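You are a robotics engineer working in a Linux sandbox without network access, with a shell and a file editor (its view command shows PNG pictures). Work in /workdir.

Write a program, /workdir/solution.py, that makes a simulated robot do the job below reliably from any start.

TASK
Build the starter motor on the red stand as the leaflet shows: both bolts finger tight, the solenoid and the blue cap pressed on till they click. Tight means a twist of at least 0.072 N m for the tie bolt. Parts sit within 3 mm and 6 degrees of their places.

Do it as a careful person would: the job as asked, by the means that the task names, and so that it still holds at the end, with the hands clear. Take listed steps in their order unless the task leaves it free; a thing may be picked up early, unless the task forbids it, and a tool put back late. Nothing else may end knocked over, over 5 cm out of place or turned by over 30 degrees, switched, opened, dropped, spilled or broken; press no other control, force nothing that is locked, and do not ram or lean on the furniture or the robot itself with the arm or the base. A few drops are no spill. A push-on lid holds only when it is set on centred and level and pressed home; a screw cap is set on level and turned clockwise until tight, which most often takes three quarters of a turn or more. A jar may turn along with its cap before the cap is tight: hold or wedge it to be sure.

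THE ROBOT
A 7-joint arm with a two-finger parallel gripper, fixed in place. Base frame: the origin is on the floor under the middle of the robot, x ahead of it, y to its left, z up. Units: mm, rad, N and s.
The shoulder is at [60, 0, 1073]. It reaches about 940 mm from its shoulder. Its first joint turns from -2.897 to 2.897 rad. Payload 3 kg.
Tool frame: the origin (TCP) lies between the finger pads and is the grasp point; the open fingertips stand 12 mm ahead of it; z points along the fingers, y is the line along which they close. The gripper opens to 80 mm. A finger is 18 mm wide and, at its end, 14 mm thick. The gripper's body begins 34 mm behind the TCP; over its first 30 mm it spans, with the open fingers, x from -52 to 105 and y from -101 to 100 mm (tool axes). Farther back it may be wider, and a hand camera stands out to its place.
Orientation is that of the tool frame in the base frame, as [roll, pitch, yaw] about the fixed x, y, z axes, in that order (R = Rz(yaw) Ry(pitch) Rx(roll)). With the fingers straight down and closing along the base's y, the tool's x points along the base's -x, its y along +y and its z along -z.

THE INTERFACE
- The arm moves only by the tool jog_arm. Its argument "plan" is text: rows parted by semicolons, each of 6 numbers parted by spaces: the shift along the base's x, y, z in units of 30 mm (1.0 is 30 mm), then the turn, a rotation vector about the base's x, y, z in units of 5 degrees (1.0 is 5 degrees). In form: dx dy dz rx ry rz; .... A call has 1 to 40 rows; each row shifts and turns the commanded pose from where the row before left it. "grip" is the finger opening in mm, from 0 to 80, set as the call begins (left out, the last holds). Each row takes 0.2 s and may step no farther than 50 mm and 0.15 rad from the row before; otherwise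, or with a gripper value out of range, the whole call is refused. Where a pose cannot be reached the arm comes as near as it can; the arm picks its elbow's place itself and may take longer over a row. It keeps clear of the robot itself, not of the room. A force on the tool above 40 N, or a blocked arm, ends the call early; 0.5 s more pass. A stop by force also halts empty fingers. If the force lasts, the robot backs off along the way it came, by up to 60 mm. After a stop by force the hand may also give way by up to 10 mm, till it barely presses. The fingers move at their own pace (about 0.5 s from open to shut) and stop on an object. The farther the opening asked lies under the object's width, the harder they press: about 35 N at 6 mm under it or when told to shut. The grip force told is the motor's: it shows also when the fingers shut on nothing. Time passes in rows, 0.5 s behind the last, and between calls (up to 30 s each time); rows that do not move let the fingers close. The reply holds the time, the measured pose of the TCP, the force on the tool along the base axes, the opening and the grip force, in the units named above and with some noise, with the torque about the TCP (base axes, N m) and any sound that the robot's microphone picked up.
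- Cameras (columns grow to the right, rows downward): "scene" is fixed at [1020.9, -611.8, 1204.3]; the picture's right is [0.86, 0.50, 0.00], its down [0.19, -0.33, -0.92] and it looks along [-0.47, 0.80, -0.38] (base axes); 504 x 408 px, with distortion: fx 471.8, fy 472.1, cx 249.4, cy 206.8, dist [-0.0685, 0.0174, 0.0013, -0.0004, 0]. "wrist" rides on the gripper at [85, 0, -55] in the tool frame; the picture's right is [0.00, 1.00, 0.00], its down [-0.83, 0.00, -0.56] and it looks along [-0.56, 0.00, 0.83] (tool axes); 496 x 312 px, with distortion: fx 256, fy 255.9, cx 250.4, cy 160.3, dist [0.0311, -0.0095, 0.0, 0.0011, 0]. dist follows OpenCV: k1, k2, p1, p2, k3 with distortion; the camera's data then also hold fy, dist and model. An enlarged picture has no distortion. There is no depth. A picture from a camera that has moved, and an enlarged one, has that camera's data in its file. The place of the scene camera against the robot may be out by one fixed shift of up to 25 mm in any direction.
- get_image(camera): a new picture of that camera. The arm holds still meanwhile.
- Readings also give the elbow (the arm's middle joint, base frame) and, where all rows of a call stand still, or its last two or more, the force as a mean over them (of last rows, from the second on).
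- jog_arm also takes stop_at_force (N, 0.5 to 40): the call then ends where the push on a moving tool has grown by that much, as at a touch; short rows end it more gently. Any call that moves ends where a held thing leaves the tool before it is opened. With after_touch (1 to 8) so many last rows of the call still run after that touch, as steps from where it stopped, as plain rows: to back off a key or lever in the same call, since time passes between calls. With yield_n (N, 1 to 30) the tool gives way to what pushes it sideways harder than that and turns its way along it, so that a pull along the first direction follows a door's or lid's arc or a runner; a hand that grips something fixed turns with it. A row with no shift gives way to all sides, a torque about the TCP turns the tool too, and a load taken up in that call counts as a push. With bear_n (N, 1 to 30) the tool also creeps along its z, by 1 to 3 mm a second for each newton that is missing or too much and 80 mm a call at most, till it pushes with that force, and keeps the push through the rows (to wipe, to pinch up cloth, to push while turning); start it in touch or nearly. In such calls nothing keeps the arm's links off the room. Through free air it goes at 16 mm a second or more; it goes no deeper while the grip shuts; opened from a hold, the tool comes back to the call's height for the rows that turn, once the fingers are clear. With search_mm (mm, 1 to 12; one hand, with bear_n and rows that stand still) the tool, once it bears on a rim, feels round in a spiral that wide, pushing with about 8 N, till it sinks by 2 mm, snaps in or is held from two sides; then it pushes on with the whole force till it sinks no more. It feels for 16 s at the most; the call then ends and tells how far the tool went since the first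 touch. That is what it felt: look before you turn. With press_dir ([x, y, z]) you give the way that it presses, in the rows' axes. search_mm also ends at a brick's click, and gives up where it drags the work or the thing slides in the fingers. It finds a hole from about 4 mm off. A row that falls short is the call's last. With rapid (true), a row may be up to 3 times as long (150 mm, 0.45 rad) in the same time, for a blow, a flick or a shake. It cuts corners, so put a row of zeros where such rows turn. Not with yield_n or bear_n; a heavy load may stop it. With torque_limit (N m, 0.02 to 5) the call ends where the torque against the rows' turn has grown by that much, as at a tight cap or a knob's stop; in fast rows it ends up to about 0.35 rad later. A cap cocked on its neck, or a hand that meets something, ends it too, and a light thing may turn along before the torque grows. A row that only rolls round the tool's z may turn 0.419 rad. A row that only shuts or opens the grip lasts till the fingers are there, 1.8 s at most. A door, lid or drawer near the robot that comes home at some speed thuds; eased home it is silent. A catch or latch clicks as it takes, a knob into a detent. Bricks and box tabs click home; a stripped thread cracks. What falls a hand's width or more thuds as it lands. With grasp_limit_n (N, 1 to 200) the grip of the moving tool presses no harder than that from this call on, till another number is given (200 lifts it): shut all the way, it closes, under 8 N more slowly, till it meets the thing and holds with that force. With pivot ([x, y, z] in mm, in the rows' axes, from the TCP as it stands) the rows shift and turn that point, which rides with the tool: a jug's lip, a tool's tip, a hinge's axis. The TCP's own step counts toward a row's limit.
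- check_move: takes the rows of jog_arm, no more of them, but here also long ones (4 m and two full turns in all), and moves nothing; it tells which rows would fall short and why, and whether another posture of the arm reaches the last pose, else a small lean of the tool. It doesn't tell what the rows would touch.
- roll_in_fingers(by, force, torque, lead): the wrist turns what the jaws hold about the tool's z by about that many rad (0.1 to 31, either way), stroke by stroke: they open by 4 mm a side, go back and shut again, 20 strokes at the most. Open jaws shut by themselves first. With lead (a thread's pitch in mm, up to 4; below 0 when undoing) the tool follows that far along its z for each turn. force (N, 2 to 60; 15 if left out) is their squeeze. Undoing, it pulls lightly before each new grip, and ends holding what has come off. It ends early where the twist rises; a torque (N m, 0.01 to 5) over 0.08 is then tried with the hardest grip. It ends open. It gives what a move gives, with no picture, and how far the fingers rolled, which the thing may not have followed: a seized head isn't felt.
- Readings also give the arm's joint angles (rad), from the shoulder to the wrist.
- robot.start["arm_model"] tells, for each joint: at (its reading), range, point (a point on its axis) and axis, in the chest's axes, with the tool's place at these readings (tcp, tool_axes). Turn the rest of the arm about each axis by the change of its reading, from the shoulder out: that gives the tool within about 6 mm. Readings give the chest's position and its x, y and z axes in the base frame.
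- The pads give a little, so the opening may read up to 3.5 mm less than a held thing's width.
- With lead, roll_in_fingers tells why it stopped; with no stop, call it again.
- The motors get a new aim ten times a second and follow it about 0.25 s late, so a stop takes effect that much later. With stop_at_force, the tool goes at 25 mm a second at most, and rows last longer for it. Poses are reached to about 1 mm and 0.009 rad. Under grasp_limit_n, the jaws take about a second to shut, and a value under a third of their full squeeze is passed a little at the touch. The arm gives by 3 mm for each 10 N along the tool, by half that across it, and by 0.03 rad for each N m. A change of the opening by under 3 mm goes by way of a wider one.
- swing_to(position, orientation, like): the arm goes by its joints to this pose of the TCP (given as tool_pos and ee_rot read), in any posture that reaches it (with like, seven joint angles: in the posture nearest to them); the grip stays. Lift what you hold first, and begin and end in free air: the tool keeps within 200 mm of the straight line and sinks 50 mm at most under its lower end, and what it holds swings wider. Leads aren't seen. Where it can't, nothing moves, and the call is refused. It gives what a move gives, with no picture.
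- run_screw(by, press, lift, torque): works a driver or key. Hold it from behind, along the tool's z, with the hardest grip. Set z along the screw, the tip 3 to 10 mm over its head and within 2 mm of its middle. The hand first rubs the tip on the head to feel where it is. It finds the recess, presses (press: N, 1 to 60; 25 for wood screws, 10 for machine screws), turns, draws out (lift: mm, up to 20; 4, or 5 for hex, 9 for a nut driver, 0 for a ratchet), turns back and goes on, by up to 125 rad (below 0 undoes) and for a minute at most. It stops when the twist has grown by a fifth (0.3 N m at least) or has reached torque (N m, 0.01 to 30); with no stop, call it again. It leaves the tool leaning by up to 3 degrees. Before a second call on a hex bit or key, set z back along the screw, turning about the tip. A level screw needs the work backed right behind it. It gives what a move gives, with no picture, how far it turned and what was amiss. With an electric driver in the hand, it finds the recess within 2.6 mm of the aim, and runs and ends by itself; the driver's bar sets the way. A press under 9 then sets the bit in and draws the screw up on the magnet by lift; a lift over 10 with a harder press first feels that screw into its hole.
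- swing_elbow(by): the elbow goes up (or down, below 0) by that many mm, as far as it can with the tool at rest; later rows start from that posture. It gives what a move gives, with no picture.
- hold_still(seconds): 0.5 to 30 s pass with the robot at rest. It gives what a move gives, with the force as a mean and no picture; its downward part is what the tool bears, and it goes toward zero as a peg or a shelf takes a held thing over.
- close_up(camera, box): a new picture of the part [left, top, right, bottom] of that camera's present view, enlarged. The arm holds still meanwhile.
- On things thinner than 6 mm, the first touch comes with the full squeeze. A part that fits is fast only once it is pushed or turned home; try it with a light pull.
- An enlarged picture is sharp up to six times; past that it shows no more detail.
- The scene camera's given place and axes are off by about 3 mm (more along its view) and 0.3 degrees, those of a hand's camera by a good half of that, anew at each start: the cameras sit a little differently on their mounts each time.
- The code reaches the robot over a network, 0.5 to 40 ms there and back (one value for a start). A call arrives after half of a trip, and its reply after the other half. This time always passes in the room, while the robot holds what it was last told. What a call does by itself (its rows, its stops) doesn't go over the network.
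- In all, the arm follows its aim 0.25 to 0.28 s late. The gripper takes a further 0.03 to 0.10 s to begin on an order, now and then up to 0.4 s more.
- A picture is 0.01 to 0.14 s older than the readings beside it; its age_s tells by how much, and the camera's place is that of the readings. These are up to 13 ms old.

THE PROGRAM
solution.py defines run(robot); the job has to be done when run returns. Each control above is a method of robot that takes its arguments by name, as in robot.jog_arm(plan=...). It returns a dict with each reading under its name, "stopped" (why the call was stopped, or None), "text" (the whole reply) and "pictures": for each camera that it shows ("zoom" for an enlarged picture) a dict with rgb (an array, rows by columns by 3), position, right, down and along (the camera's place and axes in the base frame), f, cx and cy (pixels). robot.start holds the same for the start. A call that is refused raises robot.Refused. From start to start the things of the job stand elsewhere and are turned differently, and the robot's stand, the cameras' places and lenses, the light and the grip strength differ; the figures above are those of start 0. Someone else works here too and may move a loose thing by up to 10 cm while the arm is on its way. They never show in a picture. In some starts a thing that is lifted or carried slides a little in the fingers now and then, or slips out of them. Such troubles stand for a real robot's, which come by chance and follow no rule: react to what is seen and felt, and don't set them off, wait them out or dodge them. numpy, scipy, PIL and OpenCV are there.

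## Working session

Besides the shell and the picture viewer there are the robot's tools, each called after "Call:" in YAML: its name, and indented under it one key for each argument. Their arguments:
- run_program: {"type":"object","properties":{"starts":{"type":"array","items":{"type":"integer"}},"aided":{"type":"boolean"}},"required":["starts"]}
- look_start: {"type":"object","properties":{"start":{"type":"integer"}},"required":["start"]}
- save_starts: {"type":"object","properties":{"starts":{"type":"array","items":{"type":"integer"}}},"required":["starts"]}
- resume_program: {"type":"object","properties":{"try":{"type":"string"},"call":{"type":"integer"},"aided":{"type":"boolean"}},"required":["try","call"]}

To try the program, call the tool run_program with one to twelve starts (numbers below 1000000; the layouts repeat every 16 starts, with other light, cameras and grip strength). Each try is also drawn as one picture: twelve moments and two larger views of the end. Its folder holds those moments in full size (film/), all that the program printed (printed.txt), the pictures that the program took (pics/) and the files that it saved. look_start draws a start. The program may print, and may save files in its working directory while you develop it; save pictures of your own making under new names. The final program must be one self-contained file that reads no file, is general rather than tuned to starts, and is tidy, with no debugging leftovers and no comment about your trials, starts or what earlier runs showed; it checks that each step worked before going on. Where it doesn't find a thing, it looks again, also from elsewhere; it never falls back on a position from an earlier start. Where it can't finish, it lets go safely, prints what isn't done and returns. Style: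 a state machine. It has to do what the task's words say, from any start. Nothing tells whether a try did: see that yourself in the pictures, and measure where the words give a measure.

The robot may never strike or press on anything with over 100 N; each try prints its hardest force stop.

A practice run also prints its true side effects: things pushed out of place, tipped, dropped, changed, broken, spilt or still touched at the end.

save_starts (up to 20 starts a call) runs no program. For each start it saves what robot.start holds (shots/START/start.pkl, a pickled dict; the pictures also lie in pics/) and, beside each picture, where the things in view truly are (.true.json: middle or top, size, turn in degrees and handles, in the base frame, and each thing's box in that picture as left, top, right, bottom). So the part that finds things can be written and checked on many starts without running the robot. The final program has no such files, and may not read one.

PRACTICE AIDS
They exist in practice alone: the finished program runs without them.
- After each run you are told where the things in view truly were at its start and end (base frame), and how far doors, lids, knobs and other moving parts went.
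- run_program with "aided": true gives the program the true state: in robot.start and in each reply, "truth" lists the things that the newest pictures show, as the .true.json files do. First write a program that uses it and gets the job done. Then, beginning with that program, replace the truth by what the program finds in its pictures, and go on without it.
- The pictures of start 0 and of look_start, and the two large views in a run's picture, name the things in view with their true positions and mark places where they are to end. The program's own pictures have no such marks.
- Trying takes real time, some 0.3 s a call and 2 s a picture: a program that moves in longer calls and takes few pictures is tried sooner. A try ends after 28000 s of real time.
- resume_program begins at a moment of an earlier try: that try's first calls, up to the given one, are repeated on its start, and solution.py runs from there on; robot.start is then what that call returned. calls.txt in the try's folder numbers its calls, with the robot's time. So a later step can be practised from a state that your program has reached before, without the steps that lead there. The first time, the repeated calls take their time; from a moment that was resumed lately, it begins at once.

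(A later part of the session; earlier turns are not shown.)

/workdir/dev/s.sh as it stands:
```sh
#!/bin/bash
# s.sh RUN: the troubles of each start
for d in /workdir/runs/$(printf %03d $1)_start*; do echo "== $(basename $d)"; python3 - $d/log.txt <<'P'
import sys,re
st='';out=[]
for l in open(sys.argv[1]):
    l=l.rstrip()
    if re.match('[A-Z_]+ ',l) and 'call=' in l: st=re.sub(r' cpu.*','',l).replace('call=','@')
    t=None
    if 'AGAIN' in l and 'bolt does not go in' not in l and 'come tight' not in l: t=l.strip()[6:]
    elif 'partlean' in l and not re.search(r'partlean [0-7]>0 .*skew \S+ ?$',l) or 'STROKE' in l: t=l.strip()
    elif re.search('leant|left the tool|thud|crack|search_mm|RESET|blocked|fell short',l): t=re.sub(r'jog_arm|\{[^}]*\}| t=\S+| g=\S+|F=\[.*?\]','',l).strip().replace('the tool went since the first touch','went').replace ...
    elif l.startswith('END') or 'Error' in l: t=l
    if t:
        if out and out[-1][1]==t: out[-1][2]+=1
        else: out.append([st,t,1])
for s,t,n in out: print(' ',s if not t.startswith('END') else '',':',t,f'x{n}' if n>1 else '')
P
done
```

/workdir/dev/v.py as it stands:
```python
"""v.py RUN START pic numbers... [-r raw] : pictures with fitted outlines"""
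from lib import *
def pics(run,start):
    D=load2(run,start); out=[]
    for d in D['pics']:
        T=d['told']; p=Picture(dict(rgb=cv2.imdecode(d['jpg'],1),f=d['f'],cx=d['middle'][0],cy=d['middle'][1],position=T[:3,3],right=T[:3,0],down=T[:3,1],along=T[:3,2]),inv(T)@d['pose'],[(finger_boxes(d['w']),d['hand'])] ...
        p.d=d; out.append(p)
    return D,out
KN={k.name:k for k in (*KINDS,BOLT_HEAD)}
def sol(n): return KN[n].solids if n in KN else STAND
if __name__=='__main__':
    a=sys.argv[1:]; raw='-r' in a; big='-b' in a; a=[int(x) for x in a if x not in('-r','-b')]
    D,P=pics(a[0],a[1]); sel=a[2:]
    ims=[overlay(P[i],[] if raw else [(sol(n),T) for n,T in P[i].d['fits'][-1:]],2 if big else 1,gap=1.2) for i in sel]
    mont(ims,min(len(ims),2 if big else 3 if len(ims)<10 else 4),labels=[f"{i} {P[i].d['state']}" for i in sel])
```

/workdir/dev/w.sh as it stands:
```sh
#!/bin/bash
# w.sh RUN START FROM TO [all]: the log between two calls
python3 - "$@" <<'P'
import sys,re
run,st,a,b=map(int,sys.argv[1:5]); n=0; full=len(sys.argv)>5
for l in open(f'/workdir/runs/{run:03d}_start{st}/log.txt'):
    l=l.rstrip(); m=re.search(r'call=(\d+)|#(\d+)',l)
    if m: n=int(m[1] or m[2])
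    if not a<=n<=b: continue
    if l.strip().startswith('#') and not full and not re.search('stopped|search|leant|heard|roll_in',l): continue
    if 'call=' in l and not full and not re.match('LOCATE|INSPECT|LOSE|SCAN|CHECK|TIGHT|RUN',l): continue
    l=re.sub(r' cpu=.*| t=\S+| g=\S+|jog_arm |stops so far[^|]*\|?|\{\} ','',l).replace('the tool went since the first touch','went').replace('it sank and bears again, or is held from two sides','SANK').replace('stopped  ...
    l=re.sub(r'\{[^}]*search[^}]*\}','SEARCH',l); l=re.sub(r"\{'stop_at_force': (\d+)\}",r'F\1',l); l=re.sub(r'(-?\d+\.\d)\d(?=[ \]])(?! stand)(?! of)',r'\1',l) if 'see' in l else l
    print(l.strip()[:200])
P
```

Call:
run_program:
  starts: [168,169,170,171,172,173,174,175,176,177]

```text
start 168: the program ran to its end; ended at 1480 s after 571 calls; force stops 0; side effects: none; picture: runs/043_start168/film.png
truly, at the start (base frame, mm): pinion drive middle [142.0, 587.0, 770.0], turned -55.0 degrees; planet carrier middle [191.0, 519.0, 772.0], turned -180.0 degrees; planet gear middle [27.0, 607.0, 746.0], turned 88.0 degrees; planet gear middle [159.0, 779.0, 746.0], turned 6.0 degrees; planet gear middle [80.0, 610.0, 746.0], turned 119.0 degrees; ring gear middle [264.0, 429.0, 762.0], turned -102.0 degrees; bearing disc middle [532.0, 404.0, 746.0], turned 50.0 degrees; rewound armature middle [229.0, 752.0, 822.0], turned -45.0 degrees; field yoke middle [640.0, 422.0, 774.0], turned 35.0 degrees; brush ring middle [612.0, 192.0, 748.0], turned -175.0 degrees; rear bracket middle [480.0, 593.0, 754.0], turned -179.0 degrees; solenoid core middle [534.0, 225.0, 768.0], turned 92.0 degrees; return spring middle [255.0, 681.0, 802.0], turned -53.0 degrees; tie bolt middle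 [269.0, 714.0, 818.0], turned -45.0 degrees; tie bolt middle [303.0, 680.0, 818.0], turned -45.0 degrees; solenoid can middle [697.0, 319.0, 781.0], turned 108.0 degrees
truly, at the end (base frame, mm): ring gear middle [385.0, 505.0, 834.0], turned -72.0 degrees; field yoke middle [385.0, 505.0, 886.0], turned 49.0 degrees; rear bracket middle [385.0, 505.0, 934.0], turned -45.0 degrees; tie bolt middle [359.0, 479.0, 875.0], turned -26.0 degrees; tie bolt middle [412.0, 532.0, 875.0], turned -41.0 degrees; solenoid can middle [425.0, 466.0, 853.0], turned 135.0 degrees; dust cap middle [385.0, 504.0, 946.0], turned -167.0 degrees; leaflet middle [625.0, 716.0, 873.0], turned -48.0 degrees
The starter motor is built.

start 169: the program ran to its end; ended at 1635 s after 625 calls; force stops 0; side effects: none; picture: runs/043_start169/film.png
truly, at the start (base frame, mm): pinion drive middle [334.0, 663.0, 770.0], turned 30.0 degrees; planet carrier middle [150.0, 523.0, 772.0], turned 136.0 degrees; planet gear middle [332.0, 440.0, 746.0], turned 142.0 degrees; planet gear middle [68.0, 709.0, 746.0], turned -57.0 degrees; planet gear middle [475.0, 657.0, 746.0], turned 54.0 degrees; ring gear middle [578.0, 362.0, 762.0], turned 66.0 degrees; bearing disc middle [325.0, 269.0, 746.0], turned 6.0 degrees; rewound armature middle [194.0, 788.0, 822.0], turned -45.0 degrees; field yoke middle [699.0, 147.0, 774.0], turned -178.0 degrees; brush ring middle [576.0, 507.0, 748.0], turned -156.0 degrees; rear bracket middle [216.0, 454.0, 754.0], turned 97.0 degrees; solenoid core middle [496.0, 151.0, 768.0], turned 29.0 degrees; return spring middle [222.0, 676.0, 802.0], turned -70.0 degrees; tie bolt middle [234.0, 750.0, 818.0], turned -45.0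 degrees; tie bolt middle [268.0, 716.0, 818.0], turned -45.0 degrees; solenoid can middle [419.0, 395.0, 781.0], turned 49.0 degrees
truly, at the end (base frame, mm): ring gear middle [350.0, 541.0, 834.0], turned 125.0 degrees; field yoke middle [350.0, 541.0, 886.0], turned -132.0 degrees; rear bracket middle [350.0, 540.0, 934.0], turned 135.0 degrees; tie bolt middle [324.0, 515.0, 875.0], turned -33.0 degrees; tie bolt middle [376.0, 567.0, 875.0], turned -22.0 degrees; solenoid can middle [390.0, 501.0, 853.0], turned -45.0 degrees; dust cap middle [350.0, 540.0, 946.0], turned 20.0 degrees; leaflet middle [602.0, 736.0, 873.0], turned -47.0 degrees
The starter motor is built.

start 170: the program ran to its end; ended at 1605 s after 613 calls; force stops 1, the hardest at 40 N; side effects: none; picture: runs/043_start170/film.png
truly, at the start (base frame, mm): pinion drive middle [348.0, 301.0, 770.0], turned -41.0 degrees; planet carrier middle [502.0, 611.0, 772.0], turned -169.0 degrees; planet gear middle [252.0, 460.0, 746.0], turned 68.0 degrees; planet gear middle [406.0, 682.0, 746.0], turned 161.0 degrees; planet gear middle [255.0, 539.0, 746.0], turned 22.0 degrees; ring gear middle [702.0, 55.0, 762.0], turned -136.0 degrees; bearing disc middle [481.0, 219.0, 746.0], turned 175.0 degrees; rewound armature middle [300.0, 682.0, 822.0], turned -45.0 degrees; field yoke middle [645.0, 336.0, 774.0], turned 138.0 degrees; brush ring middle [638.0, 191.0, 748.0], turned -103.0 degrees; rear bracket middle [586.0, 481.0, 754.0], turned -6.0 degrees; solenoid core middle [599.0, 96.0, 768.0], turned 12.0 degrees; return spring middle [345.0, 594.0, 802.0], turned -39.0 degrees; tie bolt middle [340.0, 643.0, 818.0], turned -45.0 degrees; tie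 bolt middle [374.0, 610.0, 818.0], turned -45.0 degrees; solenoid can middle [797.0, 312.0, 781.0], turned -91.0 degrees
truly, at the end (base frame, mm): ring gear middle [456.0, 435.0, 834.0], turned -46.0 degrees; field yoke middle [456.0, 435.0, 886.0], turned 168.0 degrees; rear bracket middle [456.0, 435.0, 934.0], turned 135.0 degrees; tie bolt middle [430.0, 409.0, 875.0], turned -36.0 degrees; tie bolt middle [482.0, 461.0, 875.0], turned -56.0 degrees; solenoid can middle [496.0, 395.0, 853.0], turned -46.0 degrees; dust cap middle [456.0, 435.0, 945.0], turned -12.0 degrees; leaflet middle [701.0, 628.0, 873.0], turned -48.0 degrees
The starter motor is built.

start 171: the program ran to its end; ended at 1751 s after 640 calls; force stops 0; side effects: none; picture: runs/043_start171/film.png
truly, at the start (base frame, mm): pinion drive middle [56.0, 635.0, 770.0], turned 44.0 degrees; planet carrier middle [422.0, 609.0, 772.0], turned 130.0 degrees; planet gear middle [-8.0, 761.0, 746.0], turned -7.0 degrees; planet gear middle [396.0, 547.0, 746.0], turned 138.0 degrees; planet gear middle [287.0, 292.0, 746.0], turned -179.0 degrees; ring gear middle [388.0, 176.0, 762.0], turned -83.0 degrees; bearing disc middle [184.0, 415.0, 746.0], turned 96.0 degrees; rewound armature middle [158.0, 752.0, 822.0], turned -45.0 degrees; field yoke middle [249.0, 581.0, 774.0], turned 91.0 degrees; brush ring middle [572.0, 161.0, 748.0], turned 169.0 degrees; rear bracket middle [418.0, 340.0, 754.0], turned -119.0 degrees; solenoid core middle [652.0, 297.0, 768.0], turned -6.0 degrees; return spring middle [188.0, 650.0, 802.0], turned -33.0 degrees; tie bolt middle [199.0, 714.0, 818.0], turned -45.0 degrees; tie bolt middle [233.0, 680.0, 818.0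], turned -45.0 degrees; solenoid can middle [475.0, 514.0, 781.0], turned 104.0 degrees
truly, at the end (base frame, mm): ring gear middle [315.0, 505.0, 834.0], turned -52.0 degrees; field yoke middle [315.0, 506.0, 886.0], turned 106.0 degrees; rear bracket middle [315.0, 505.0, 934.0], turned 135.0 degrees; tie bolt middle [289.0, 479.0, 875.0], turned -145.0 degrees; tie bolt middle [341.0, 532.0, 875.0], turned -98.0 degrees; solenoid can middle [354.0, 466.0, 853.0], turned 135.0 degrees; dust cap middle [315.0, 506.0, 946.0], turned -21.0 degrees; leaflet middle [566.0, 684.0, 873.0], turned -47.0 degrees
The starter motor is built.

start 172: the program ran to its end; ended at 1556 s after 579 calls; force stops 0; side effects: none; picture: runs/043_start172/film.png
truly, at the start (base frame, mm): pinion drive middle [481.0, 272.0, 770.0], turned 5.0 degrees; planet carrier middle [486.0, 76.0, 772.0], turned -154.0 degrees; planet gear middle [772.0, 150.0, 746.0], turned 122.0 degrees; planet gear middle [570.0, 64.0, 746.0], turned 105.0 degrees; ring gear middle [458.0, -107.0, 762.0], turned -117.0 degrees; bearing disc middle [685.0, -266.0, 746.0], turned 154.0 degrees; rewound armature middle [694.0, 220.0, 822.0], turned -90.0 degrees; field yoke middle [687.0, -361.0, 774.0], turned -171.0 degrees; brush ring middle [718.0, -449.0, 748.0], turned 152.0 degrees; rear bracket middle [530.0, -244.0, 754.0], turned -168.0 degrees; solenoid core middle [526.0, -370.0, 768.0], turned -138.0 degrees; return spring middle [658.0, 157.0, 802.0], turned -83.0 degrees; tie bolt middle [696.0, 165.0, 818.0], turned -90.0 degrees; tie bolt middle [696.0, 117.0, 818.0], turned -90.0 degrees; solenoid can middle [759.0, -82.0, 781.0], turned 84.0 degrees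; dust cap middle [715.0, -159.0, 747.0], turned -21.0 degrees
truly, at the end (base frame, mm): ring gear middle [630.0, -65.0, 834.0], turned -144.0 degrees; field yoke middle [630.0, -65.0, 886.0], turned -141.0 degrees; rear bracket middle [630.0, -65.0, 934.0], turned -90.0 degrees; tie bolt middle [593.0, -65.0, 875.0], turned -91.0 degrees; tie bolt middle [667.0, -65.0, 875.0], turned -95.0 degrees; solenoid can middle [630.0, -121.0, 853.0], turned -90.0 degrees; dust cap middle [630.0, -65.0, 946.0], turned 54.0 degrees; leaflet middle [913.0, -156.0, 873.0], turned -89.0 degrees
The starter motor is built.

start 173: the program ran to its end; ended at 1720 s after 641 calls; force stops 1, the hardest at 40 N; side effects: none; picture: runs/043_start173/film.png
truly, at the start (base frame, mm): pinion drive middle [541.0, 453.0, 770.0], turned -157.0 degrees; planet carrier middle [488.0, 325.0, 778.0], turned 92.0 degrees; planet gear middle [311.0, 755.0, 746.0], turned 70.0 degrees; planet gear middle [171.0, 437.0, 746.0], turned -108.0 degrees; planet gear middle [420.0, 245.0, 746.0], turned -174.0 degrees; ring gear middle [239.0, 378.0, 762.0], turned 77.0 degrees; bearing disc middle [542.0, 118.0, 746.0], turned 57.0 degrees; rewound armature middle [264.0, 646.0, 822.0], turned -45.0 degrees; field yoke middle [389.0, 525.0, 774.0], turned -65.0 degrees; brush ring middle [782.0, 135.0, 748.0], turned 149.0 degrees; rear bracket middle [637.0, 233.0, 754.0], turned -116.0 degrees; solenoid core middle [497.0, 231.0, 768.0], turned 156.0 degrees; return spring middle [297.0, 532.0, 802.0], turned -61.0 degrees; tie bolt middle [305.0, 608.0, 818.0], turned -45.0 degrees; tie bolt middle [339.0, 574.0, 818.0], turned -45.0 degrees; solenoid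 can middle [766.0, 254.0, 781.0], turned 64.0 degrees
truly, at the end (base frame, mm): ring gear middle [421.0, 400.0, 834.0], turned 31.0 degrees; field yoke middle [421.0, 400.0, 886.0], turned -36.0 degrees; rear bracket middle [420.0, 400.0, 934.0], turned -45.0 degrees; tie bolt middle [395.0, 373.0, 875.0], turned -16.0 degrees; tie bolt middle [447.0, 426.0, 875.0], turned -55.0 degrees; solenoid can middle [460.0, 360.0, 853.0], turned 134.0 degrees; dust cap middle [420.0, 400.0, 945.0], turned -62.0 degrees; leaflet middle [719.0, 554.0, 873.0], turned -50.0 degrees
The starter motor is built.

start 174: the program ran to its end; ended at 4894 s after 1607 calls; force stops 0; side effects: none; picture: runs/043_start174/film.png
truly, at the start (base frame, mm): pinion drive middle [503.0, 213.0, 770.0], turned -41.0 degrees; planet carrier middle [514.0, 117.0, 772.0], turned -121.0 degrees; planet gear middle [564.0, 206.0, 746.0], turned 60.0 degrees; planet gear middle [536.0, 277.0, 746.0], turned 28.0 degrees; ring gear middle [467.0, -317.0, 762.0], turned 143.0 degrees; bearing disc middle [427.0, -224.0, 746.0], turned -119.0 degrees; rewound armature middle [694.0, 370.0, 822.0], turned -90.0 degrees; field yoke middle [681.0, -175.0, 774.0], turned 47.0 degrees; brush ring middle [769.0, 52.0, 748.0], turned -48.0 degrees; rear bracket middle [525.0, -158.0, 754.0], turned -165.0 degrees; solenoid core middle [468.0, -10.0, 768.0], turned 11.0 degrees; return spring middle [647.0, 290.0, 802.0], turned -111.0 degrees; tie bolt middle [696.0, 314.0, 818.0], turned -90.0 degrees; tie bolt middle [696.0, 266.0, 818.0], turned -90.0 degrees; solenoid can middle [775.0, -145.0, 781.0], turned 10.0 degrees; dust cap middle [710.0, -344.0, 747.0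], turned 59.0 degrees
truly, at the end (base frame, mm): ring gear middle [630.0, 85.0, 835.0], turned -126.0 degrees; rewound armature middle [630.0, 85.0, 893.0], turned -26.0 degrees; field yoke middle [630.0, 85.0, 886.0], turned 77.0 degrees; brush ring middle [631.0, 85.0, 923.0], turned 90.0 degrees; rear bracket middle [518.0, 215.0, 754.0], turned -34.0 degrees; solenoid core middle [468.0, -10.0, 768.0], turned 11.0 degrees; return spring middle [647.0, 290.0, 802.0], turned -111.0 degrees; tie bolt middle [696.0, 314.0, 818.0], turned -90.0 degrees; tie bolt middle [667.0, 85.0, 881.0], turned -9.0 degrees; solenoid can middle [775.0, -145.0, 781.0], turned 10.0 degrees; dust cap middle [710.0, -344.0, 747.0], turned 59.0 degrees
Stopped at the rear bracket: the part would not go in.
Not done: rear bracket, tie bolt, tie bolt, solenoid core, return spring, solenoid can, blue cap

start 175: the program ran to its end; ended at 1520 s after 595 calls; force stops 0; side effects: none; picture: runs/043_start175/film.png
truly, at the start (base frame, mm): pinion drive middle [825.0, 156.0, 770.0], turned -158.0 degrees; planet carrier middle [558.0, 32.0, 772.0], turned -12.0 degrees; planet gear middle [568.0, 165.0, 746.0], turned -144.0 degrees; planet gear middle [790.0, 56.0, 746.0], turned -83.0 degrees; planet gear middle [797.0, 96.0, 746.0], turned 174.0 degrees; ring gear middle [523.0, -158.0, 762.0], turned 119.0 degrees; bearing disc middle [766.0, -188.0, 746.0], turned 168.0 degrees; rewound armature middle [744.0, 320.0, 822.0], turned -90.0 degrees; field yoke middle [663.0, 131.0, 774.0], turned -152.0 degrees; brush ring middle [801.0, -15.0, 748.0], turned -169.0 degrees; rear bracket middle [674.0, -204.0, 754.0], turned 166.0 degrees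; solenoid core middle [798.0, -328.0, 768.0], turned 89.0 degrees; return spring middle [715.0, 252.0, 802.0], turned -76.0 degrees; tie bolt middle [746.0, 264.0, 818.0], turned -90.0 degrees; tie bolt middle [746.0, 216.0, 818.0], turned -90.0 degrees; solenoid can middle [638.0, -393.0, 781.0], turned 98.0 degrees
truly, at the end (base frame, mm): ring gear middle [679.0, 35.0, 834.0], turned 180.0 degrees; field yoke middle [679.0, 34.0, 886.0], turned 179.0 degrees; rear bracket middle [679.0, 35.0, 934.0], turned 90.0 degrees; tie bolt middle [643.0, 35.0, 875.0], turned -155.0 degrees; tie bolt middle [717.0, 35.0, 875.0], turned -71.0 degrees; solenoid can middle [680.0, -21.0, 853.0], turned 91.0 degrees; dust cap middle [679.0, 35.0, 945.0], turned 74.0 degrees; leaflet middle [979.0, 20.0, 873.0], turned -90.0 degrees
The starter motor is built.

start 176: the program ran to its end; ended at 2026 s after 732 calls; force stops 0; side effects: none; picture: runs/043_start176/film.png
truly, at the start (base frame, mm): pinion drive middle [521.0, 564.0, 770.0], turned 33.0 degrees; planet carrier middle [702.0, 354.0, 772.0], turned 89.0 degrees; planet gear middle [311.0, 397.0, 746.0], turned -3.0 degrees; planet gear middle [369.0, 411.0, 746.0], turned -31.0 degrees; planet gear middle [597.0, 437.0, 746.0], turned 140.0 degrees; ring gear middle [549.0, 135.0, 762.0], turned -98.0 degrees; bearing disc middle [843.0, 70.0, 746.0], turned 44.0 degrees; rewound armature middle [441.0, 540.0, 822.0], turned -45.0 degrees; field yoke middle [927.0, -75.0, 774.0], turned -42.0 degrees; brush ring middle [774.0, -116.0, 748.0], turned -85.0 degrees; rear bracket middle [660.0, -25.0, 754.0], turned 113.0 degrees; solenoid core middle [571.0, -1.0, 768.0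], turned 48.0 degrees; return spring middle [449.0, 456.0, 802.0], turned -57.0 degrees; tie bolt middle [482.0, 502.0, 818.0], turned -45.0 degrees; tie bolt middle [516.0, 468.0, 818.0], turned -45.0 degrees; solenoid can middle [709.0, 171.0, 781.0], turned -82.0 degrees
truly, at the end (base frame, mm): ring gear middle [598.0, 293.0, 834.0], turned -69.0 degrees; field yoke middle [597.0, 293.0, 886.0], turned 33.0 degrees; rear bracket middle [598.0, 293.0, 934.0], turned 135.0 degrees; tie bolt middle [571.0, 267.0, 875.0], turned -63.0 degrees; tie bolt middle [624.0, 320.0, 875.0], turned -77.0 degrees; solenoid can middle [637.0, 254.0, 853.0], turned -45.0 degrees; dust cap middle [598.0, 293.0, 945.0], turned 89.0 degrees; leaflet middle [868.0, 400.0, 873.0], turned -44.0 degrees
The starter motor is built.

start 177: the program ran to its end; ended at 1524 s after 590 calls; force stops 0; side effects: none; picture: runs/043_start177/film.png
truly, at the start (base frame, mm): pinion drive middle [506.0, 253.0, 770.0], turned 87.0 degrees; planet carrier middle [625.0, 257.0, 772.0], turned 17.0 degrees; planet gear middle [590.0, 323.0, 746.0], turned -98.0 degrees; planet gear middle [521.0, 71.0, 746.0], turned 21.0 degrees; planet gear middle [508.0, 187.0, 746.0], turned -126.0 degrees; ring gear middle [815.0, -189.0, 762.0], turned -11.0 degrees; bearing disc middle [777.0, -50.0, 746.0], turned 155.0 degrees; rewound armature middle [744.0, 370.0, 822.0], turned -90.0 degrees; field yoke middle [674.0, -83.0, 774.0], turned -163.0 degrees; brush ring middle [502.0, -115.0, 748.0], turned 74.0 degrees; rear bracket middle [794.0, 160.0, 754.0], turned -131.0 degrees; solenoid core middle [581.0, -35.0, 768.0], turned -176.0 degrees; return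 spring middle [679.0, 278.0, 802.0], turned -103.0 degrees; tie bolt middle [746.0, 314.0, 818.0], turned -90.0 degrees; tie bolt middle [746.0, 266.0, 818.0], turned -90.0 degrees; solenoid can middle [543.0, -314.0, 781.0], turned 89.0 degrees
truly, at the end (base frame, mm): ring gear middle [680.0, 85.0, 834.0], turned 18.0 degrees; field yoke middle [680.0, 85.0, 886.0], turned 137.0 degrees; rear bracket middle [680.0, 85.0, 934.0], turned -91.0 degrees; tie bolt middle [643.0, 85.0, 875.0], turned -87.0 degrees; tie bolt middle [717.0, 85.0, 875.0], turned -86.0 degrees; solenoid can middle [680.0, 29.0, 853.0], turned 89.0 degrees; dust cap middle [680.0, 85.0, 945.0], turned -113.0 degrees; leaflet middle [968.0, 62.0, 873.0], turned -90.0 degrees
The starter motor is built.
```

```bash
cd /workdir; dev/s.sh 43 | cut -c1-200
```

```text
== 043_start168
   : END left=0 call=571 cpu=186 real=1569 
== 043_start169
  INSPECT solenoid can @567 : the part does not sit right 
   : END left=0 call=625 cpu=208 real=1730 
== 043_start170
  INSERT planet gear @194 : #202  4  p=[461.4, 421.2, 857.2]  w=16.1 went: [0.0, -0.4, -9.4] | stopped in row 4: SANK; RESET 
  INSERT tie bolt @409 : #412  20  p=[430.2, 408.0, 957.9]  w=12.0 stops so far: 1, the hardest at 40 N | stopped in row 16: the force on the tool passed its limit at 40 N (the readings are from  
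   : END left=0 call=613 cpu=190 real=1683 
== 043_start171
  CARRY ring gear @207 : #208  25  p=[311.4, 463.6, 900.2]  w=0.2 heard: thud | stopped in row 24: the held thing left the tool; RESET 
  LOSE ring gear @208 : the part was lost 
  APPROACH ring gear @234 : ring gear cost 17.5 tilt 60 lean 30>60 partlean 90>0 w60 z36 open 74.0 skew 0,0 
  TAKE tie bolt @408 : #412  12  p=[202.2, 715.1, 927.6]  w=0.0 stopped in row 8: the held thing left the tool; RESET 
  LOSE tie bolt @412 : the part was lost 
  INSERT tie bolt @440 : #445  4  p=[290.5, 482.7, 1087.7]  w=9.3 went: [2.3, 1.4, -2.2] 
  INSERT tie bolt @440 : #449  4  p=[292.7, 483.5, 1087.4]  w=9.3 went: [2.1, 1.3, 0.0] 
  INSERT tie bolt @440 : the part would not go in 
   : END left=0 call=640 cpu=269 real=1999 
== 043_start172
  APPROACH ring gear @200 : solenoid can cost 27.0 tilt 0 lean 0>0 partlean 0>0 w44 z49 open 58.0 skew 0,0 PARK 
   : END left=0 call=579 cpu=199 real=1544 
== 043_start173
  DRAW_BACK planet gear @172 : the arm met something on its way 
  CARRY planet gear @185 : #186  36  p=[350.8, 695.6, 882.7]  w=0.0 stopped in row 14: the held thing left the tool; RESET 
  LOSE planet gear @186 : the part was lost 
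  TAKE bearing disc @266 : #269  2  p=[541.9, 117.7, 759.2]  w=21.2 stops so far: 1, the hardest at 40 N | stopped in row 1: the force on the tool passed its limit at 40 N (the readings are from af 
   : END left=0 call=641 cpu=229 real=1855 
== 043_start174
  APPROACH planet gear @134 : the part was not where it had been seen 
  LOSE planet gear @139 : the part was lost 
  APPROACH planet gear @217 : armature cost 28.8 tilt 0 lean 1>0 partlean 1>0 w24 z90 open 38.0 skew 0,0 PARK 
  INSERT rear bracket @372 : #378  4  p=[630.6, 83.7, 954.3]  w=19.8 went: [0.9, -2.0, -0.9] 
  INSPECT tie bolt @405 : the part does not sit right 
  TAKE tie bolt @413 : #418  26  p=[668.3, 86.1, 978.5]  w=0.0 stopped in row 5: the held thing left the tool; RESET 
  LOSE tie bolt @418 : the part was lost 
  INSPECT tie bolt @451 : the part does not sit right 
  TAKE tie bolt @459 : #465  26  p=[666.7, 85.5, 977.7]  w=0.0 stopped in row 5: the held thing left the tool; RESET 
  LOSE tie bolt @465 : the part was lost 
  CARRY tie bolt @484 : #485  24  p=[667.3, 85.7, 983.0]  w=0.1 stopped in row 4: the held thing left the tool; RESET 
  LOSE tie bolt @485 : the part was lost 
  CARRY tie bolt @686 : #687  24  p=[667.0, 84.0, 986.9]  w=0.1 stopped in row 4: the held thing left the tool; RESET 
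  LOSE tie bolt @687 : the part was lost 
  APPROACH tie bolt @859 : tie bolt cost 4.8 tilt 0 lean 8>0 partlean 8>0 w10 z150 open 24.0 skew 0,0 
  CARRY tie bolt @866 : #867  24  p=[666.8, 85.9, 991.5]  w=0.0 stopped in row 5: the held thing left the tool; RESET 
  LOSE tie bolt @867 : the part was lost 
  TAKE tie bolt @1047 : #1054  25  p=[669.1, 85.3, 977.1]  w=0.0 stopped in row 5: the held thing left the tool; RESET 
  LOSE tie bolt @1054 : the part was lost 
  CARRY tie bolt @1072 : #1073  24  p=[669.8, 85.1, 982.4]  w=0.2 stopped in row 4: the held thing left the tool; RESET 
  LOSE tie bolt @1073 : the part was lost 
  TAKE tie bolt @1280 : #1284  26  p=[667.5, 86.0, 977.4]  w=0.0 stopped in row 5: the held thing left the tool; RESET 
  LOSE tie bolt @1284 : the part was lost 
  INSPECT rear bracket @1481 : the part does not sit right 
  INSERT rear bracket @1497 : #1505  4  p=[624.2, 85.8, 962.0]  w=21.5 went: [-2.4, -0.1, -5.1] | stopped in row 4: SANK; RESET 
  INSERT rear bracket @1497 : the part would not go in 
  INSERT rear bracket @1507 : #1512  4  p=[624.5, 87.2, 969.5]  w=21.5 went: [-8.2, 1.9, -3.0] 
  INSERT rear bracket @1507 : the part would not go in 
  INSERT rear bracket @1514 : #1522  4  p=[626.9, 84.2, 964.2]  w=21.5 went: [-5.2, -1.2, -9.9] | stopped in row 4: SANK; RESET 
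  INSERT rear bracket @1514 : the part would not go in 
  INSERT rear bracket @1524 : #1529  4  p=[631.2, 89.0, 971.3]  w=21.1 went: [-1.9, 3.9, -8.8] | stopped in row 4: SANK; RESET 
  INSERT rear bracket @1524 : the part would not go in 
  INSPECT brush ring @1540 : the part does not sit right 
  INSERT rear bracket @1576 : #1581  4  p=[623.7, 85.2, 962.2]  w=21.6 went: [-5.2, 0.0, -8.0] | stopped in row 4: SANK; RESET 
  INSERT rear bracket @1576 : the part would not go in 
  INSERT rear bracket @1583 : #1588  4  p=[626.9, 84.8, 964.0]  w=21.2 went: [-6.1, -0.1, -9.5] | stopped in row 4: SANK; RESET 
  INSERT rear bracket @1583 : the part would not go in 
  INSERT rear bracket @1590 : #1597  4  p=[630.9, 85.3, 965.5]  w=21.1 went: [-4.0, -0.4, -8.2] | stopped in row 4: SANK; RESET 
  INSERT rear bracket @1590 : the part would not go in 
   : END left=7 call=1607 cpu=1256 real=4018 
== 043_start175
  INSERT planet gear @179 : #185  4  p=[673.8, 23.6, 856.5]  w=16.3 went: [-0.2, 0.1, -9.4] | stopped in row 4: SANK; RESET 
  APPROACH ring gear @198 : brush ring cost 37.2 tilt 0 lean 0>0 partlean 0>0 w47 z18 open 61.0 skew 0,0 PARK 
   : END left=0 call=595 cpu=187 real=1672 
== 043_start176
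  CARRY planet gear @144 : #145  21  p=[503.6, 305.1, 875.9]  w=0.0 stopped in row 18: the held thing left the tool; RESET 
  LOSE planet gear @145 : the part was lost 
  CARRY planet gear @195 : #196  24  p=[693.6, 362.5, 782.5]  w=0.3 stopped in row 12: the held thing left the tool; RESET 
  LOSE planet gear @196 : the part was lost 
  APPROACH planet gear @221 : planet gear cost 52.6 tilt 90 lean 0>0 partlean 90>90 w16 z6 open 42 skew 0,0 PARK 
  LOSE planet gear @234 : the part was lost 
  APPROACH planet gear @245 : planet gear cost 54.6 tilt 90 lean 10>10 partlean 90>90 w18.5 z11 open 32.5 skew 0,0 PARK 
  LOSE planet gear @262 : the part was lost 
  APPROACH planet gear @272 : planet gear cost 21.8 tilt 55 lean 35>55 partlean 90>0 w18.5 z16 open 32.5 skew 0,0 
  INSPECT planet gear @290 : the part does not sit right 
  INSERT armature @371 : #378  4  p=[599.1, 296.6, 971.1]  w=7.5 went: [0.3, 2.3, -0.7] 
  INSERT armature @371 : the part would not go in 
  CARRY solenoid core @612 : #613  20  p=[647.4, 165.2, 870.4]  w=0.1 stopped in row 16: the held thing left the tool; RESET 
  LOSE solenoid core @613 : the part was lost 
   : END left=0 call=732 cpu=320 real=2089 
== 043_start177
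  INSERT planet gear @176 : #181  4  p=[672.6, 70.3, 852.0]  w=16.3 went: [-2.2, -2.7, 0.1] | stopped in row 4: SANK; RESET 
  INSPECT planet gear @187 : the part does not sit right 
   : END left=0 call=590 cpu=187 real=1545 
```

```bash
cd /workdir; dev/w.sh 43 174 368 488 a | cut -c1-210 | grep -v "close_up\|swing_elbow" | head -130
```

```text
#368 8 F5 p=[526.0, -158.0, 772.3] F=[0.1, 0.6, -0.3] w=35.8
#369 2 {'grip': 0.0} p=[526.0, -158.1, 772.4] F=[-0.1, -0.2, -0.2] w=21.6
CARRY rear bracket call=369
#370 27 t=861.3 p=[629.2, 85.1, 996.3] F=[0.2, -0.4, -1.4] w=21.6
#371 4 t=862.6 p=[630.1, 84.6, 988.4] F=[0.2, -0.7, -0.3] w=21.6
CHECK_GRIP rear bracket call=371
see [73] 0.67 stand[0.3 0.2 216.3 -0.2 0.0 0.2] grip[-0.2 0.4 0.5 0.0 0.2 -0.0]
see [73] 0.67 stand[0.3 0.2 216.3 -0.2 0.0 0.2] grip[-0.2 0.4 0.5 0.0 0.2 -0.0]
INSERT rear bracket call=372
#373 4 t=864.6 p=[630.1, 84.5, 983.8] F=[0.2, 0.1, -0.9] w=21.6
#374 4 t=865.9 p=[629.4, 85.0, 983.4] F=[-0.1, -0.3, -0.6] w=21.6
#375 25 F8 p=[629.2, 84.9, 955.1] F=[-0.6, -0.6, -0.8] w=21.2 row 22: TOUCH
#376 6 t=872.6 p=[629.2, 84.9, 955.1] F=[-1.3, -0.2, 6.5] w=21.2
#377 5 t=874.1 p=[629.7, 85.4, 955.1] F=[0.0, 0.1, 2.8] w=21.2
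#378 4 SEARCH p=[630.6, 83.7, 954.3] F=[-0.2, 2.1, 6.4] w=19.8 went: [0.9, -2.0, -0.9]
RELEASE rear bracket call=378
#379 2 {'grip': 28.0} p=[630.3, 83.7, 954.2] F=[-0.5, -0.3, -1.2] w=28.0
#380 8 t=895.2 p=[629.9, 82.3, 972.3] F=[0.1, 0.8, 0.6] w=28.0
INSPECT rear bracket call=380
#382 4 t=896.6 p=[629.8, 82.2, 978.6] F=[0.8, -0.4, 0.2] w=28.0
#383 15 {'grip': 80.0} p=[648.3, 105.9, 1010.5] F=[0.2, 0.0, 0.0] w=79.9
see [74, 75] 0.51 stand[0.3 0.0 179.8 -0.2 0.0 -0.2]
TICK_OFF rear bracket call=384
CHOOSE tie bolt call=384
LOCATE tie bolt call=384
#385 15 {'grip': 80.0} p=[712.6, 267.0, 979.3] F=[0.3, -1.3, 0.7] w=79.9
see [76] 0.49 stand[-180.3 66.6 5.0 0.0 0.0 6.3]
see [76] 0.57 stand[-182.8 66.4 4.9 0.0 1.0 6.3]
APPROACH tie bolt call=386
tie bolt cost 3.8 tilt 0 lean 1>0 partlean 1>0 w10 z150 open 24.0 skew 0,0
#387 9 {'grip': 24.0} p=[698.1, 263.8, 917.6] F=[-0.8, 0.0, 0.4] w=24.0
see [77] 0.64 stand[-182.9 66.9 4.9 0.2 1.1 6.1]
TAKE tie bolt call=388
#389 4 t=911.1 p=[697.4, 264.2, 907.2] F=[0.5, -0.2, 0.1] w=24.0
#390 4 t=912.4 p=[696.8, 265.5, 907.2] F=[0.1, -0.1, -0.5] w=24.0
#391 8 F5 p=[696.4, 264.6, 893.6] F=[-0.5, -0.1, -0.9] w=24.0
#392 2 {'grip': 0.0} p=[696.4, 264.6, 893.6] F=[0.6, 0.0, 0.3] w=12.0
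#393 12 t=918.6 p=[695.4, 264.8, 943.8] F=[-0.6, 0.0, 0.5] w=12.0
CARRY tie bolt call=393
#394 29 t=926.6 p=[667.2, 84.4, 1096.4] F=[0.4, -0.2, 0.4] w=12.0
#395 4 t=927.9 p=[667.4, 84.2, 1095.2] F=[-0.4, 0.6, -0.5] w=12.0
CHECK_GRIP tie bolt call=395
see [78] 0.47 stand[-0.0 37.7 205.8 0.2 -0.0 41.8] grip[-0.2 0.9 -0.7 -0.0 -0.2 -11.9]
see [78] 0.47 stand[-0.0 37.7 205.8 0.2 -0.0 41.8] grip[-0.2 0.9 -0.7 -0.0 -0.2 -11.9]
CHECK_TIP tie bolt call=396
#397 4 t=929.5 p=[667.3, 84.1, 1115.4] F=[-0.6, 0.1, -0.8] w=12.0
#399 4 t=930.9 p=[666.5, 84.6, 1134.9] F=[-0.5, 0.4, -0.5] w=12.0
tip moved [ 2.14  0.87 -0.01]
INSERT tie bolt call=400
#401 8 t=936.5 p=[667.1, 84.7, 1091.6] F=[-0.3, -0.3, 0.3] w=12.0
#402 40 F8 p=[667.1, 84.7, 989.8] F=[0.1, -0.5, 0.1] w=12.0
#403 20 F8 p=[666.4, 84.6, 956.5] F=[-2.8, 0.0, 0.4] w=12.0 row 20: TOUCH
RELEASE tie bolt call=403
#404 2 {'grip': 16.0} p=[667.4, 84.4, 956.5] F=[0.3, -0.3, 0.1] w=15.7
#405 8 t=952.9 p=[666.8, 84.3, 980.0] F=[0.0, -0.3, 0.7] w=15.7
INSPECT tie bolt call=405
#407 4 t=954.3 p=[668.1, 84.9, 984.2] F=[0.1, -0.1, 1.0] w=15.7
#408 15 {'grip': 80.0} p=[672.0, 114.2, 1016.3] F=[-0.3, 0.7, 0.3] w=79.8
see [79, 80] 0.58 stand[-0.0 36.6 67.6 -0.0 -0.0 83.7]
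AGAIN the part does not sit right
LOCATE tie bolt call=409
#410 4 {'grip': 80.0} p=[669.7, 103.1, 1043.8] F=[0.3, 0.2, -0.3] w=79.8
see [81] 0.63 stand[0.3 37.2 67.6 -0.0 0.0 141.0]
see [81] 0.61 stand[0.7 37.3 67.6 -0.1 0.1 141.3]
APPROACH tie bolt call=411
tie bolt cost 4.2 tilt 0 lean 0>0 partlean 0>0 w10 z150 open 24.0 skew 0,0
#412 27 {'grip': 24.0} p=[666.2, 83.6, 980.6] F=[-0.3, 0.1, -0.2] w=23.7
see [82] 0.47 stand[2.1 37.2 67.6 -0.4 0.5 141.5]
TAKE tie bolt call=413
#414 4 t=968.3 p=[665.6, 84.2, 971.5] F=[0.4, 1.1, -1.3] w=23.7
#415 4 t=969.6 p=[666.8, 85.0, 970.6] F=[-0.9, 1.9, 0.5] w=23.7
#416 8 F5 p=[667.8, 85.5, 957.0] F=[0.2, -0.1, 0.1] w=23.7
#417 2 {'grip': 0.0} p=[667.3, 84.9, 956.8] F=[-1.4, -1.0, 0.7] w=12.0
#418 26 t=974.4 p=[668.3, 86.1, 978.5] F=[-0.1, -1.0, 0.3] w=0.0 row 5: the held thing left the tool; RESET
CARRY tie bolt call=418
LOSE tie bolt call=418
#419 2 {'grip': 10.0} p=[668.7, 86.1, 978.0] F=[-0.9, -0.1, -0.2] w=10.1
#420 9 t=977.9 p=[668.1, 86.1, 1019.0] F=[-0.4, 0.5, 0.6] w=10.1
best 82 99.00 stand[0.00 37.00 136.20 0.00 0.00 -150.00] lean 0 of 99.00/1
AGAIN the part was lost
EXAMINE tie bolt call=420
best 82 99.00 stand[0.00 37.00 136.20 0.00 0.00 -150.00] lean 0 of 99.00/1
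#421 12 {'grip': 80.0} p=[650.5, 98.0, 1210.1] F=[-0.6, -0.1, -0.2] w=79.8
#423 26 {'grip': 80.0} p=[664.1, 65.0, 1210.3] F=[-0.6, -0.4, -0.7] w=79.8
best 84 0.31 stand[56.93 62.51 79.16 0.02 25.44 -156.11] lean 25 of 0.30/33 0.29/37 0.28/42
best 84 0.04 stand[-9.92 24.17 255.69 0.88 5.91 98.76] lean 6 of 0.04/12 0.02/0 0.01/18
best 84 0.24 stand[-12.14 224.98 1.49 -0.22 73.52 8.72] lean 74 of 0.23/80 0.23/75 0.19/104
best 84 0.09 stand[47.28 27.86 220.00 0.05 0.13 99.00] lean 0 of 0.04/18 0.04/6 0.03/12
best 84 0.14 stand[46.92 27.94 212.53 0.03 -0.00 107.78] lean 0 of 0.11/6 0.09/12 0.06/18
best 84 0.31 stand[56.93 62.51 79.16 0.02 25.44 -156.11] lean 25 of 0.24/74 0.14/0 0.09/0 0.04/6 0.00/0
#425 18 {'grip': 80.0} p=[700.4, 48.5, 1077.7] F=[0.4, -0.4, 0.3] w=79.8
#427 28 {'grip': 80.0} p=[660.6, 50.6, 1076.4] F=[0.0, -0.4, -0.2] w=79.8
best 86 0.22 stand[-5.11 30.08 63.74 2.36 1.89 96.24] lean 3 of 0.21/4 0.16/6 0.16/11
best 86 0.27 stand[-6.70 27.06 72.82 3.19 3.22 94.38] lean 5 of 0.27/1 0.27/3 0.21/9
best 86 0.25 stand[-4.86 29.55 73.05 2.05 2.25 93.31] lean 3 of 0.25/1 0.23/1 0.20/9
best 86 0.21 stand[-7.19 27.55 61.00 2.52 5.28 75.23] lean 6 of 0.19/4 0.13/8 0.09/12
best 86 0.44 stand[-3.42 30.61 67.36 1.18 2.64 85.79] lean 3 of 0.43/4 0.36/10 0.29/18
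best 86 0.18 stand[-5.82 29.38 61.32 1.47 2.57 72.52] lean 3 of 0.16/4 0.16/11 0.14/6
best 86 0.44 stand[-3.42 30.61 67.36 1.18 2.64 85.79] lean 3 of 0.27/5 0.25/3 0.22/3 0.21/6 0.18/3
REGAIN tie bolt call=428
best 86 0.44 stand[-3.42 30.61 67.36 1.18 2.64 85.79] lean 3 of
CHOOSE tie bolt call=428
LOCATE tie bolt call=428
#429 15 {'grip': 80.0} p=[682.7, 77.6, 1044.4] F=[-1.0, -0.8, -0.8] w=79.8
see [87] 0.65 stand[-3.5 30.5 67.3 2.8 0.5 139.9]
see [87] 0.67 stand[-3.0 29.9 67.3 2.8 0.8 140.1]
APPROACH tie bolt call=430
tie bolt cost 4.4 tilt 0 lean 3>0 partlean 3>0 w10 z150 open 24.0 skew 0,0
#431 9 {'grip': 24.0} p=[667.8, 86.7, 982.4] F=[0.0, 0.4, 0.3] w=24.5
see [88] 0.55 stand[-3.0 29.7 67.3 2.9 0.9 140.2]
TAKE tie bolt call=432
#433 4 t=1031.1 p=[667.1, 87.0, 972.2] F=[0.6, 0.1, 0.2] w=24.5
#434 4 t=1032.4 p=[667.8, 86.7, 972.2] F=[-0.2, 0.8, -0.7] w=24.5
#435 4 t=1033.8 p=[668.1, 85.2, 972.0] F=[0.4, 0.2, 0.1] w=24.5
#436 4 t=1035.1 p=[667.2, 85.4, 972.0] F=[0.1, 0.4, -0.9] w=24.5
#437 8 F5 p=[666.8, 84.8, 958.5] F=[-1.0, 0.2, -0.2] w=24.5
#438 2 {'grip': 0.0} p=[667.0, 85.0, 958.6] F=[0.3, 1.7, 0.2] w=9.5
#439 23 t=1043.5 p=[673.9, 83.0, 1071.2] F=[-0.4, 0.3, -0.4] w=9.5
CARRY tie bolt call=439
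#440 20 t=1048.7 p=[667.5, 85.5, 1106.3] F=[-0.3, -0.7, 0.0] w=9.4
#441 4 t=1050.0 p=[667.3, 85.6, 1098.9] F=[-0.6, -0.7, -1.0] w=9.4
CHECK_GRIP tie bolt call=441
see [89] 0.46 stand[-0.8 36.2 207.4 0.2 -0.1 -126.4] grip[-0.0 0.9 1.3 -0.0 0.0 -23.8]
see [89] 0.46 stand[-0.8 36.2 207.4 0.2 -0.1 -126.4] grip[-0.0 0.9 1.3 -0.0 0.0 -23.8]
CHECK_TIP tie bolt call=442
#443 4 t=1051.7 p=[667.3, 85.4, 1118.3] F=[-0.3, 0.1, -0.7] w=9.4
#445 4 t=1053.0 p=[666.9, 85.3, 1138.9] F=[0.8, 0.2, 0.6] w=9.4
tip moved [-9.21  1.42 -0.29]
INSERT tie bolt call=446
#447 8 t=1058.5 p=[667.4, 84.5, 1094.5] F=[0.0, 0.5, -1.0] w=9.4
```

```bash
cd /workdir/dev; python3 v.py 43 174 74 75 79 80 81 82 -r; ./w.sh 43 174 447 690 | cut -c1-150 | grep -v "^best\|^leads\|^SCAN\|^EXAM" | head -50
```

```text
#449 20 F8 p=[667.3, 85.2, 959.3] F=[-0.3, 0.1, 0.9] w=9.4 row 19: TOUCH
INSPECT tie bolt call=451
see [90, 91] 0.64 stand[0.2 36.7 67.3 0.0 0.0 -90.1]
AGAIN the part does not sit right
LOCATE tie bolt call=455
see [92] 0.54 stand[0.1 37.2 67.3 0.0 0.0 -36.2]
see [92] 0.53 stand[0.4 37.3 67.3 0.1 -0.1 -36.2]
tie bolt cost 4.2 tilt 0 lean 0>0 partlean 0>0 w10 z150 open 24.0 skew 0,0
see [93] 0.50 stand[1.4 37.4 67.2 0.4 -0.3 -35.9]
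#465 26 t=1098.5 p=[666.7, 85.5, 977.7] F=[-0.8, 1.1, 0.0] w=0.0 row 5: the held thing left the tool; RESET
LOSE tie bolt call=465
AGAIN the part was lost
LOCATE tie bolt call=475
see [98] 0.60 stand[-4.1 30.7 68.4 2.8 -0.0 148.2]
see [98] 0.61 stand[-4.7 31.1 68.4 2.8 -0.3 147.7]
tie bolt cost 4.3 tilt 0 lean 3>0 partlean 3>0 w10 z150 open 24.0 skew 0,0
see [99] 0.53 stand[-4.7 31.2 68.4 2.7 -0.3 147.5]
#485 24 t=1164.5 p=[667.3, 85.7, 983.0] F=[0.8, 0.1, 0.8] w=0.1 row 4: the held thing left the tool; RESET
LOSE tie bolt call=485
AGAIN the part was lost
LOCATE tie bolt call=675
see [148] 0.67 stand[-5.0 31.1 68.8 2.9 -0.2 144.7]
see [148] 0.65 stand[-4.8 30.8 68.8 2.9 -0.1 144.8]
tie bolt cost 4.3 tilt 0 lean 3>0 partlean 3>0 w10 z150 open 24.0 skew 0,0
see [149] 0.51 stand[-4.6 30.7 68.8 2.9 -0.0 144.8]
#687 24 t=1862.0 p=[667.0, 84.0, 986.9] F=[0.6, -0.4, 0.4] w=0.1 row 4: the held thing left the tool; RESET
LOSE tie bolt call=687
AGAIN the part was lost
```

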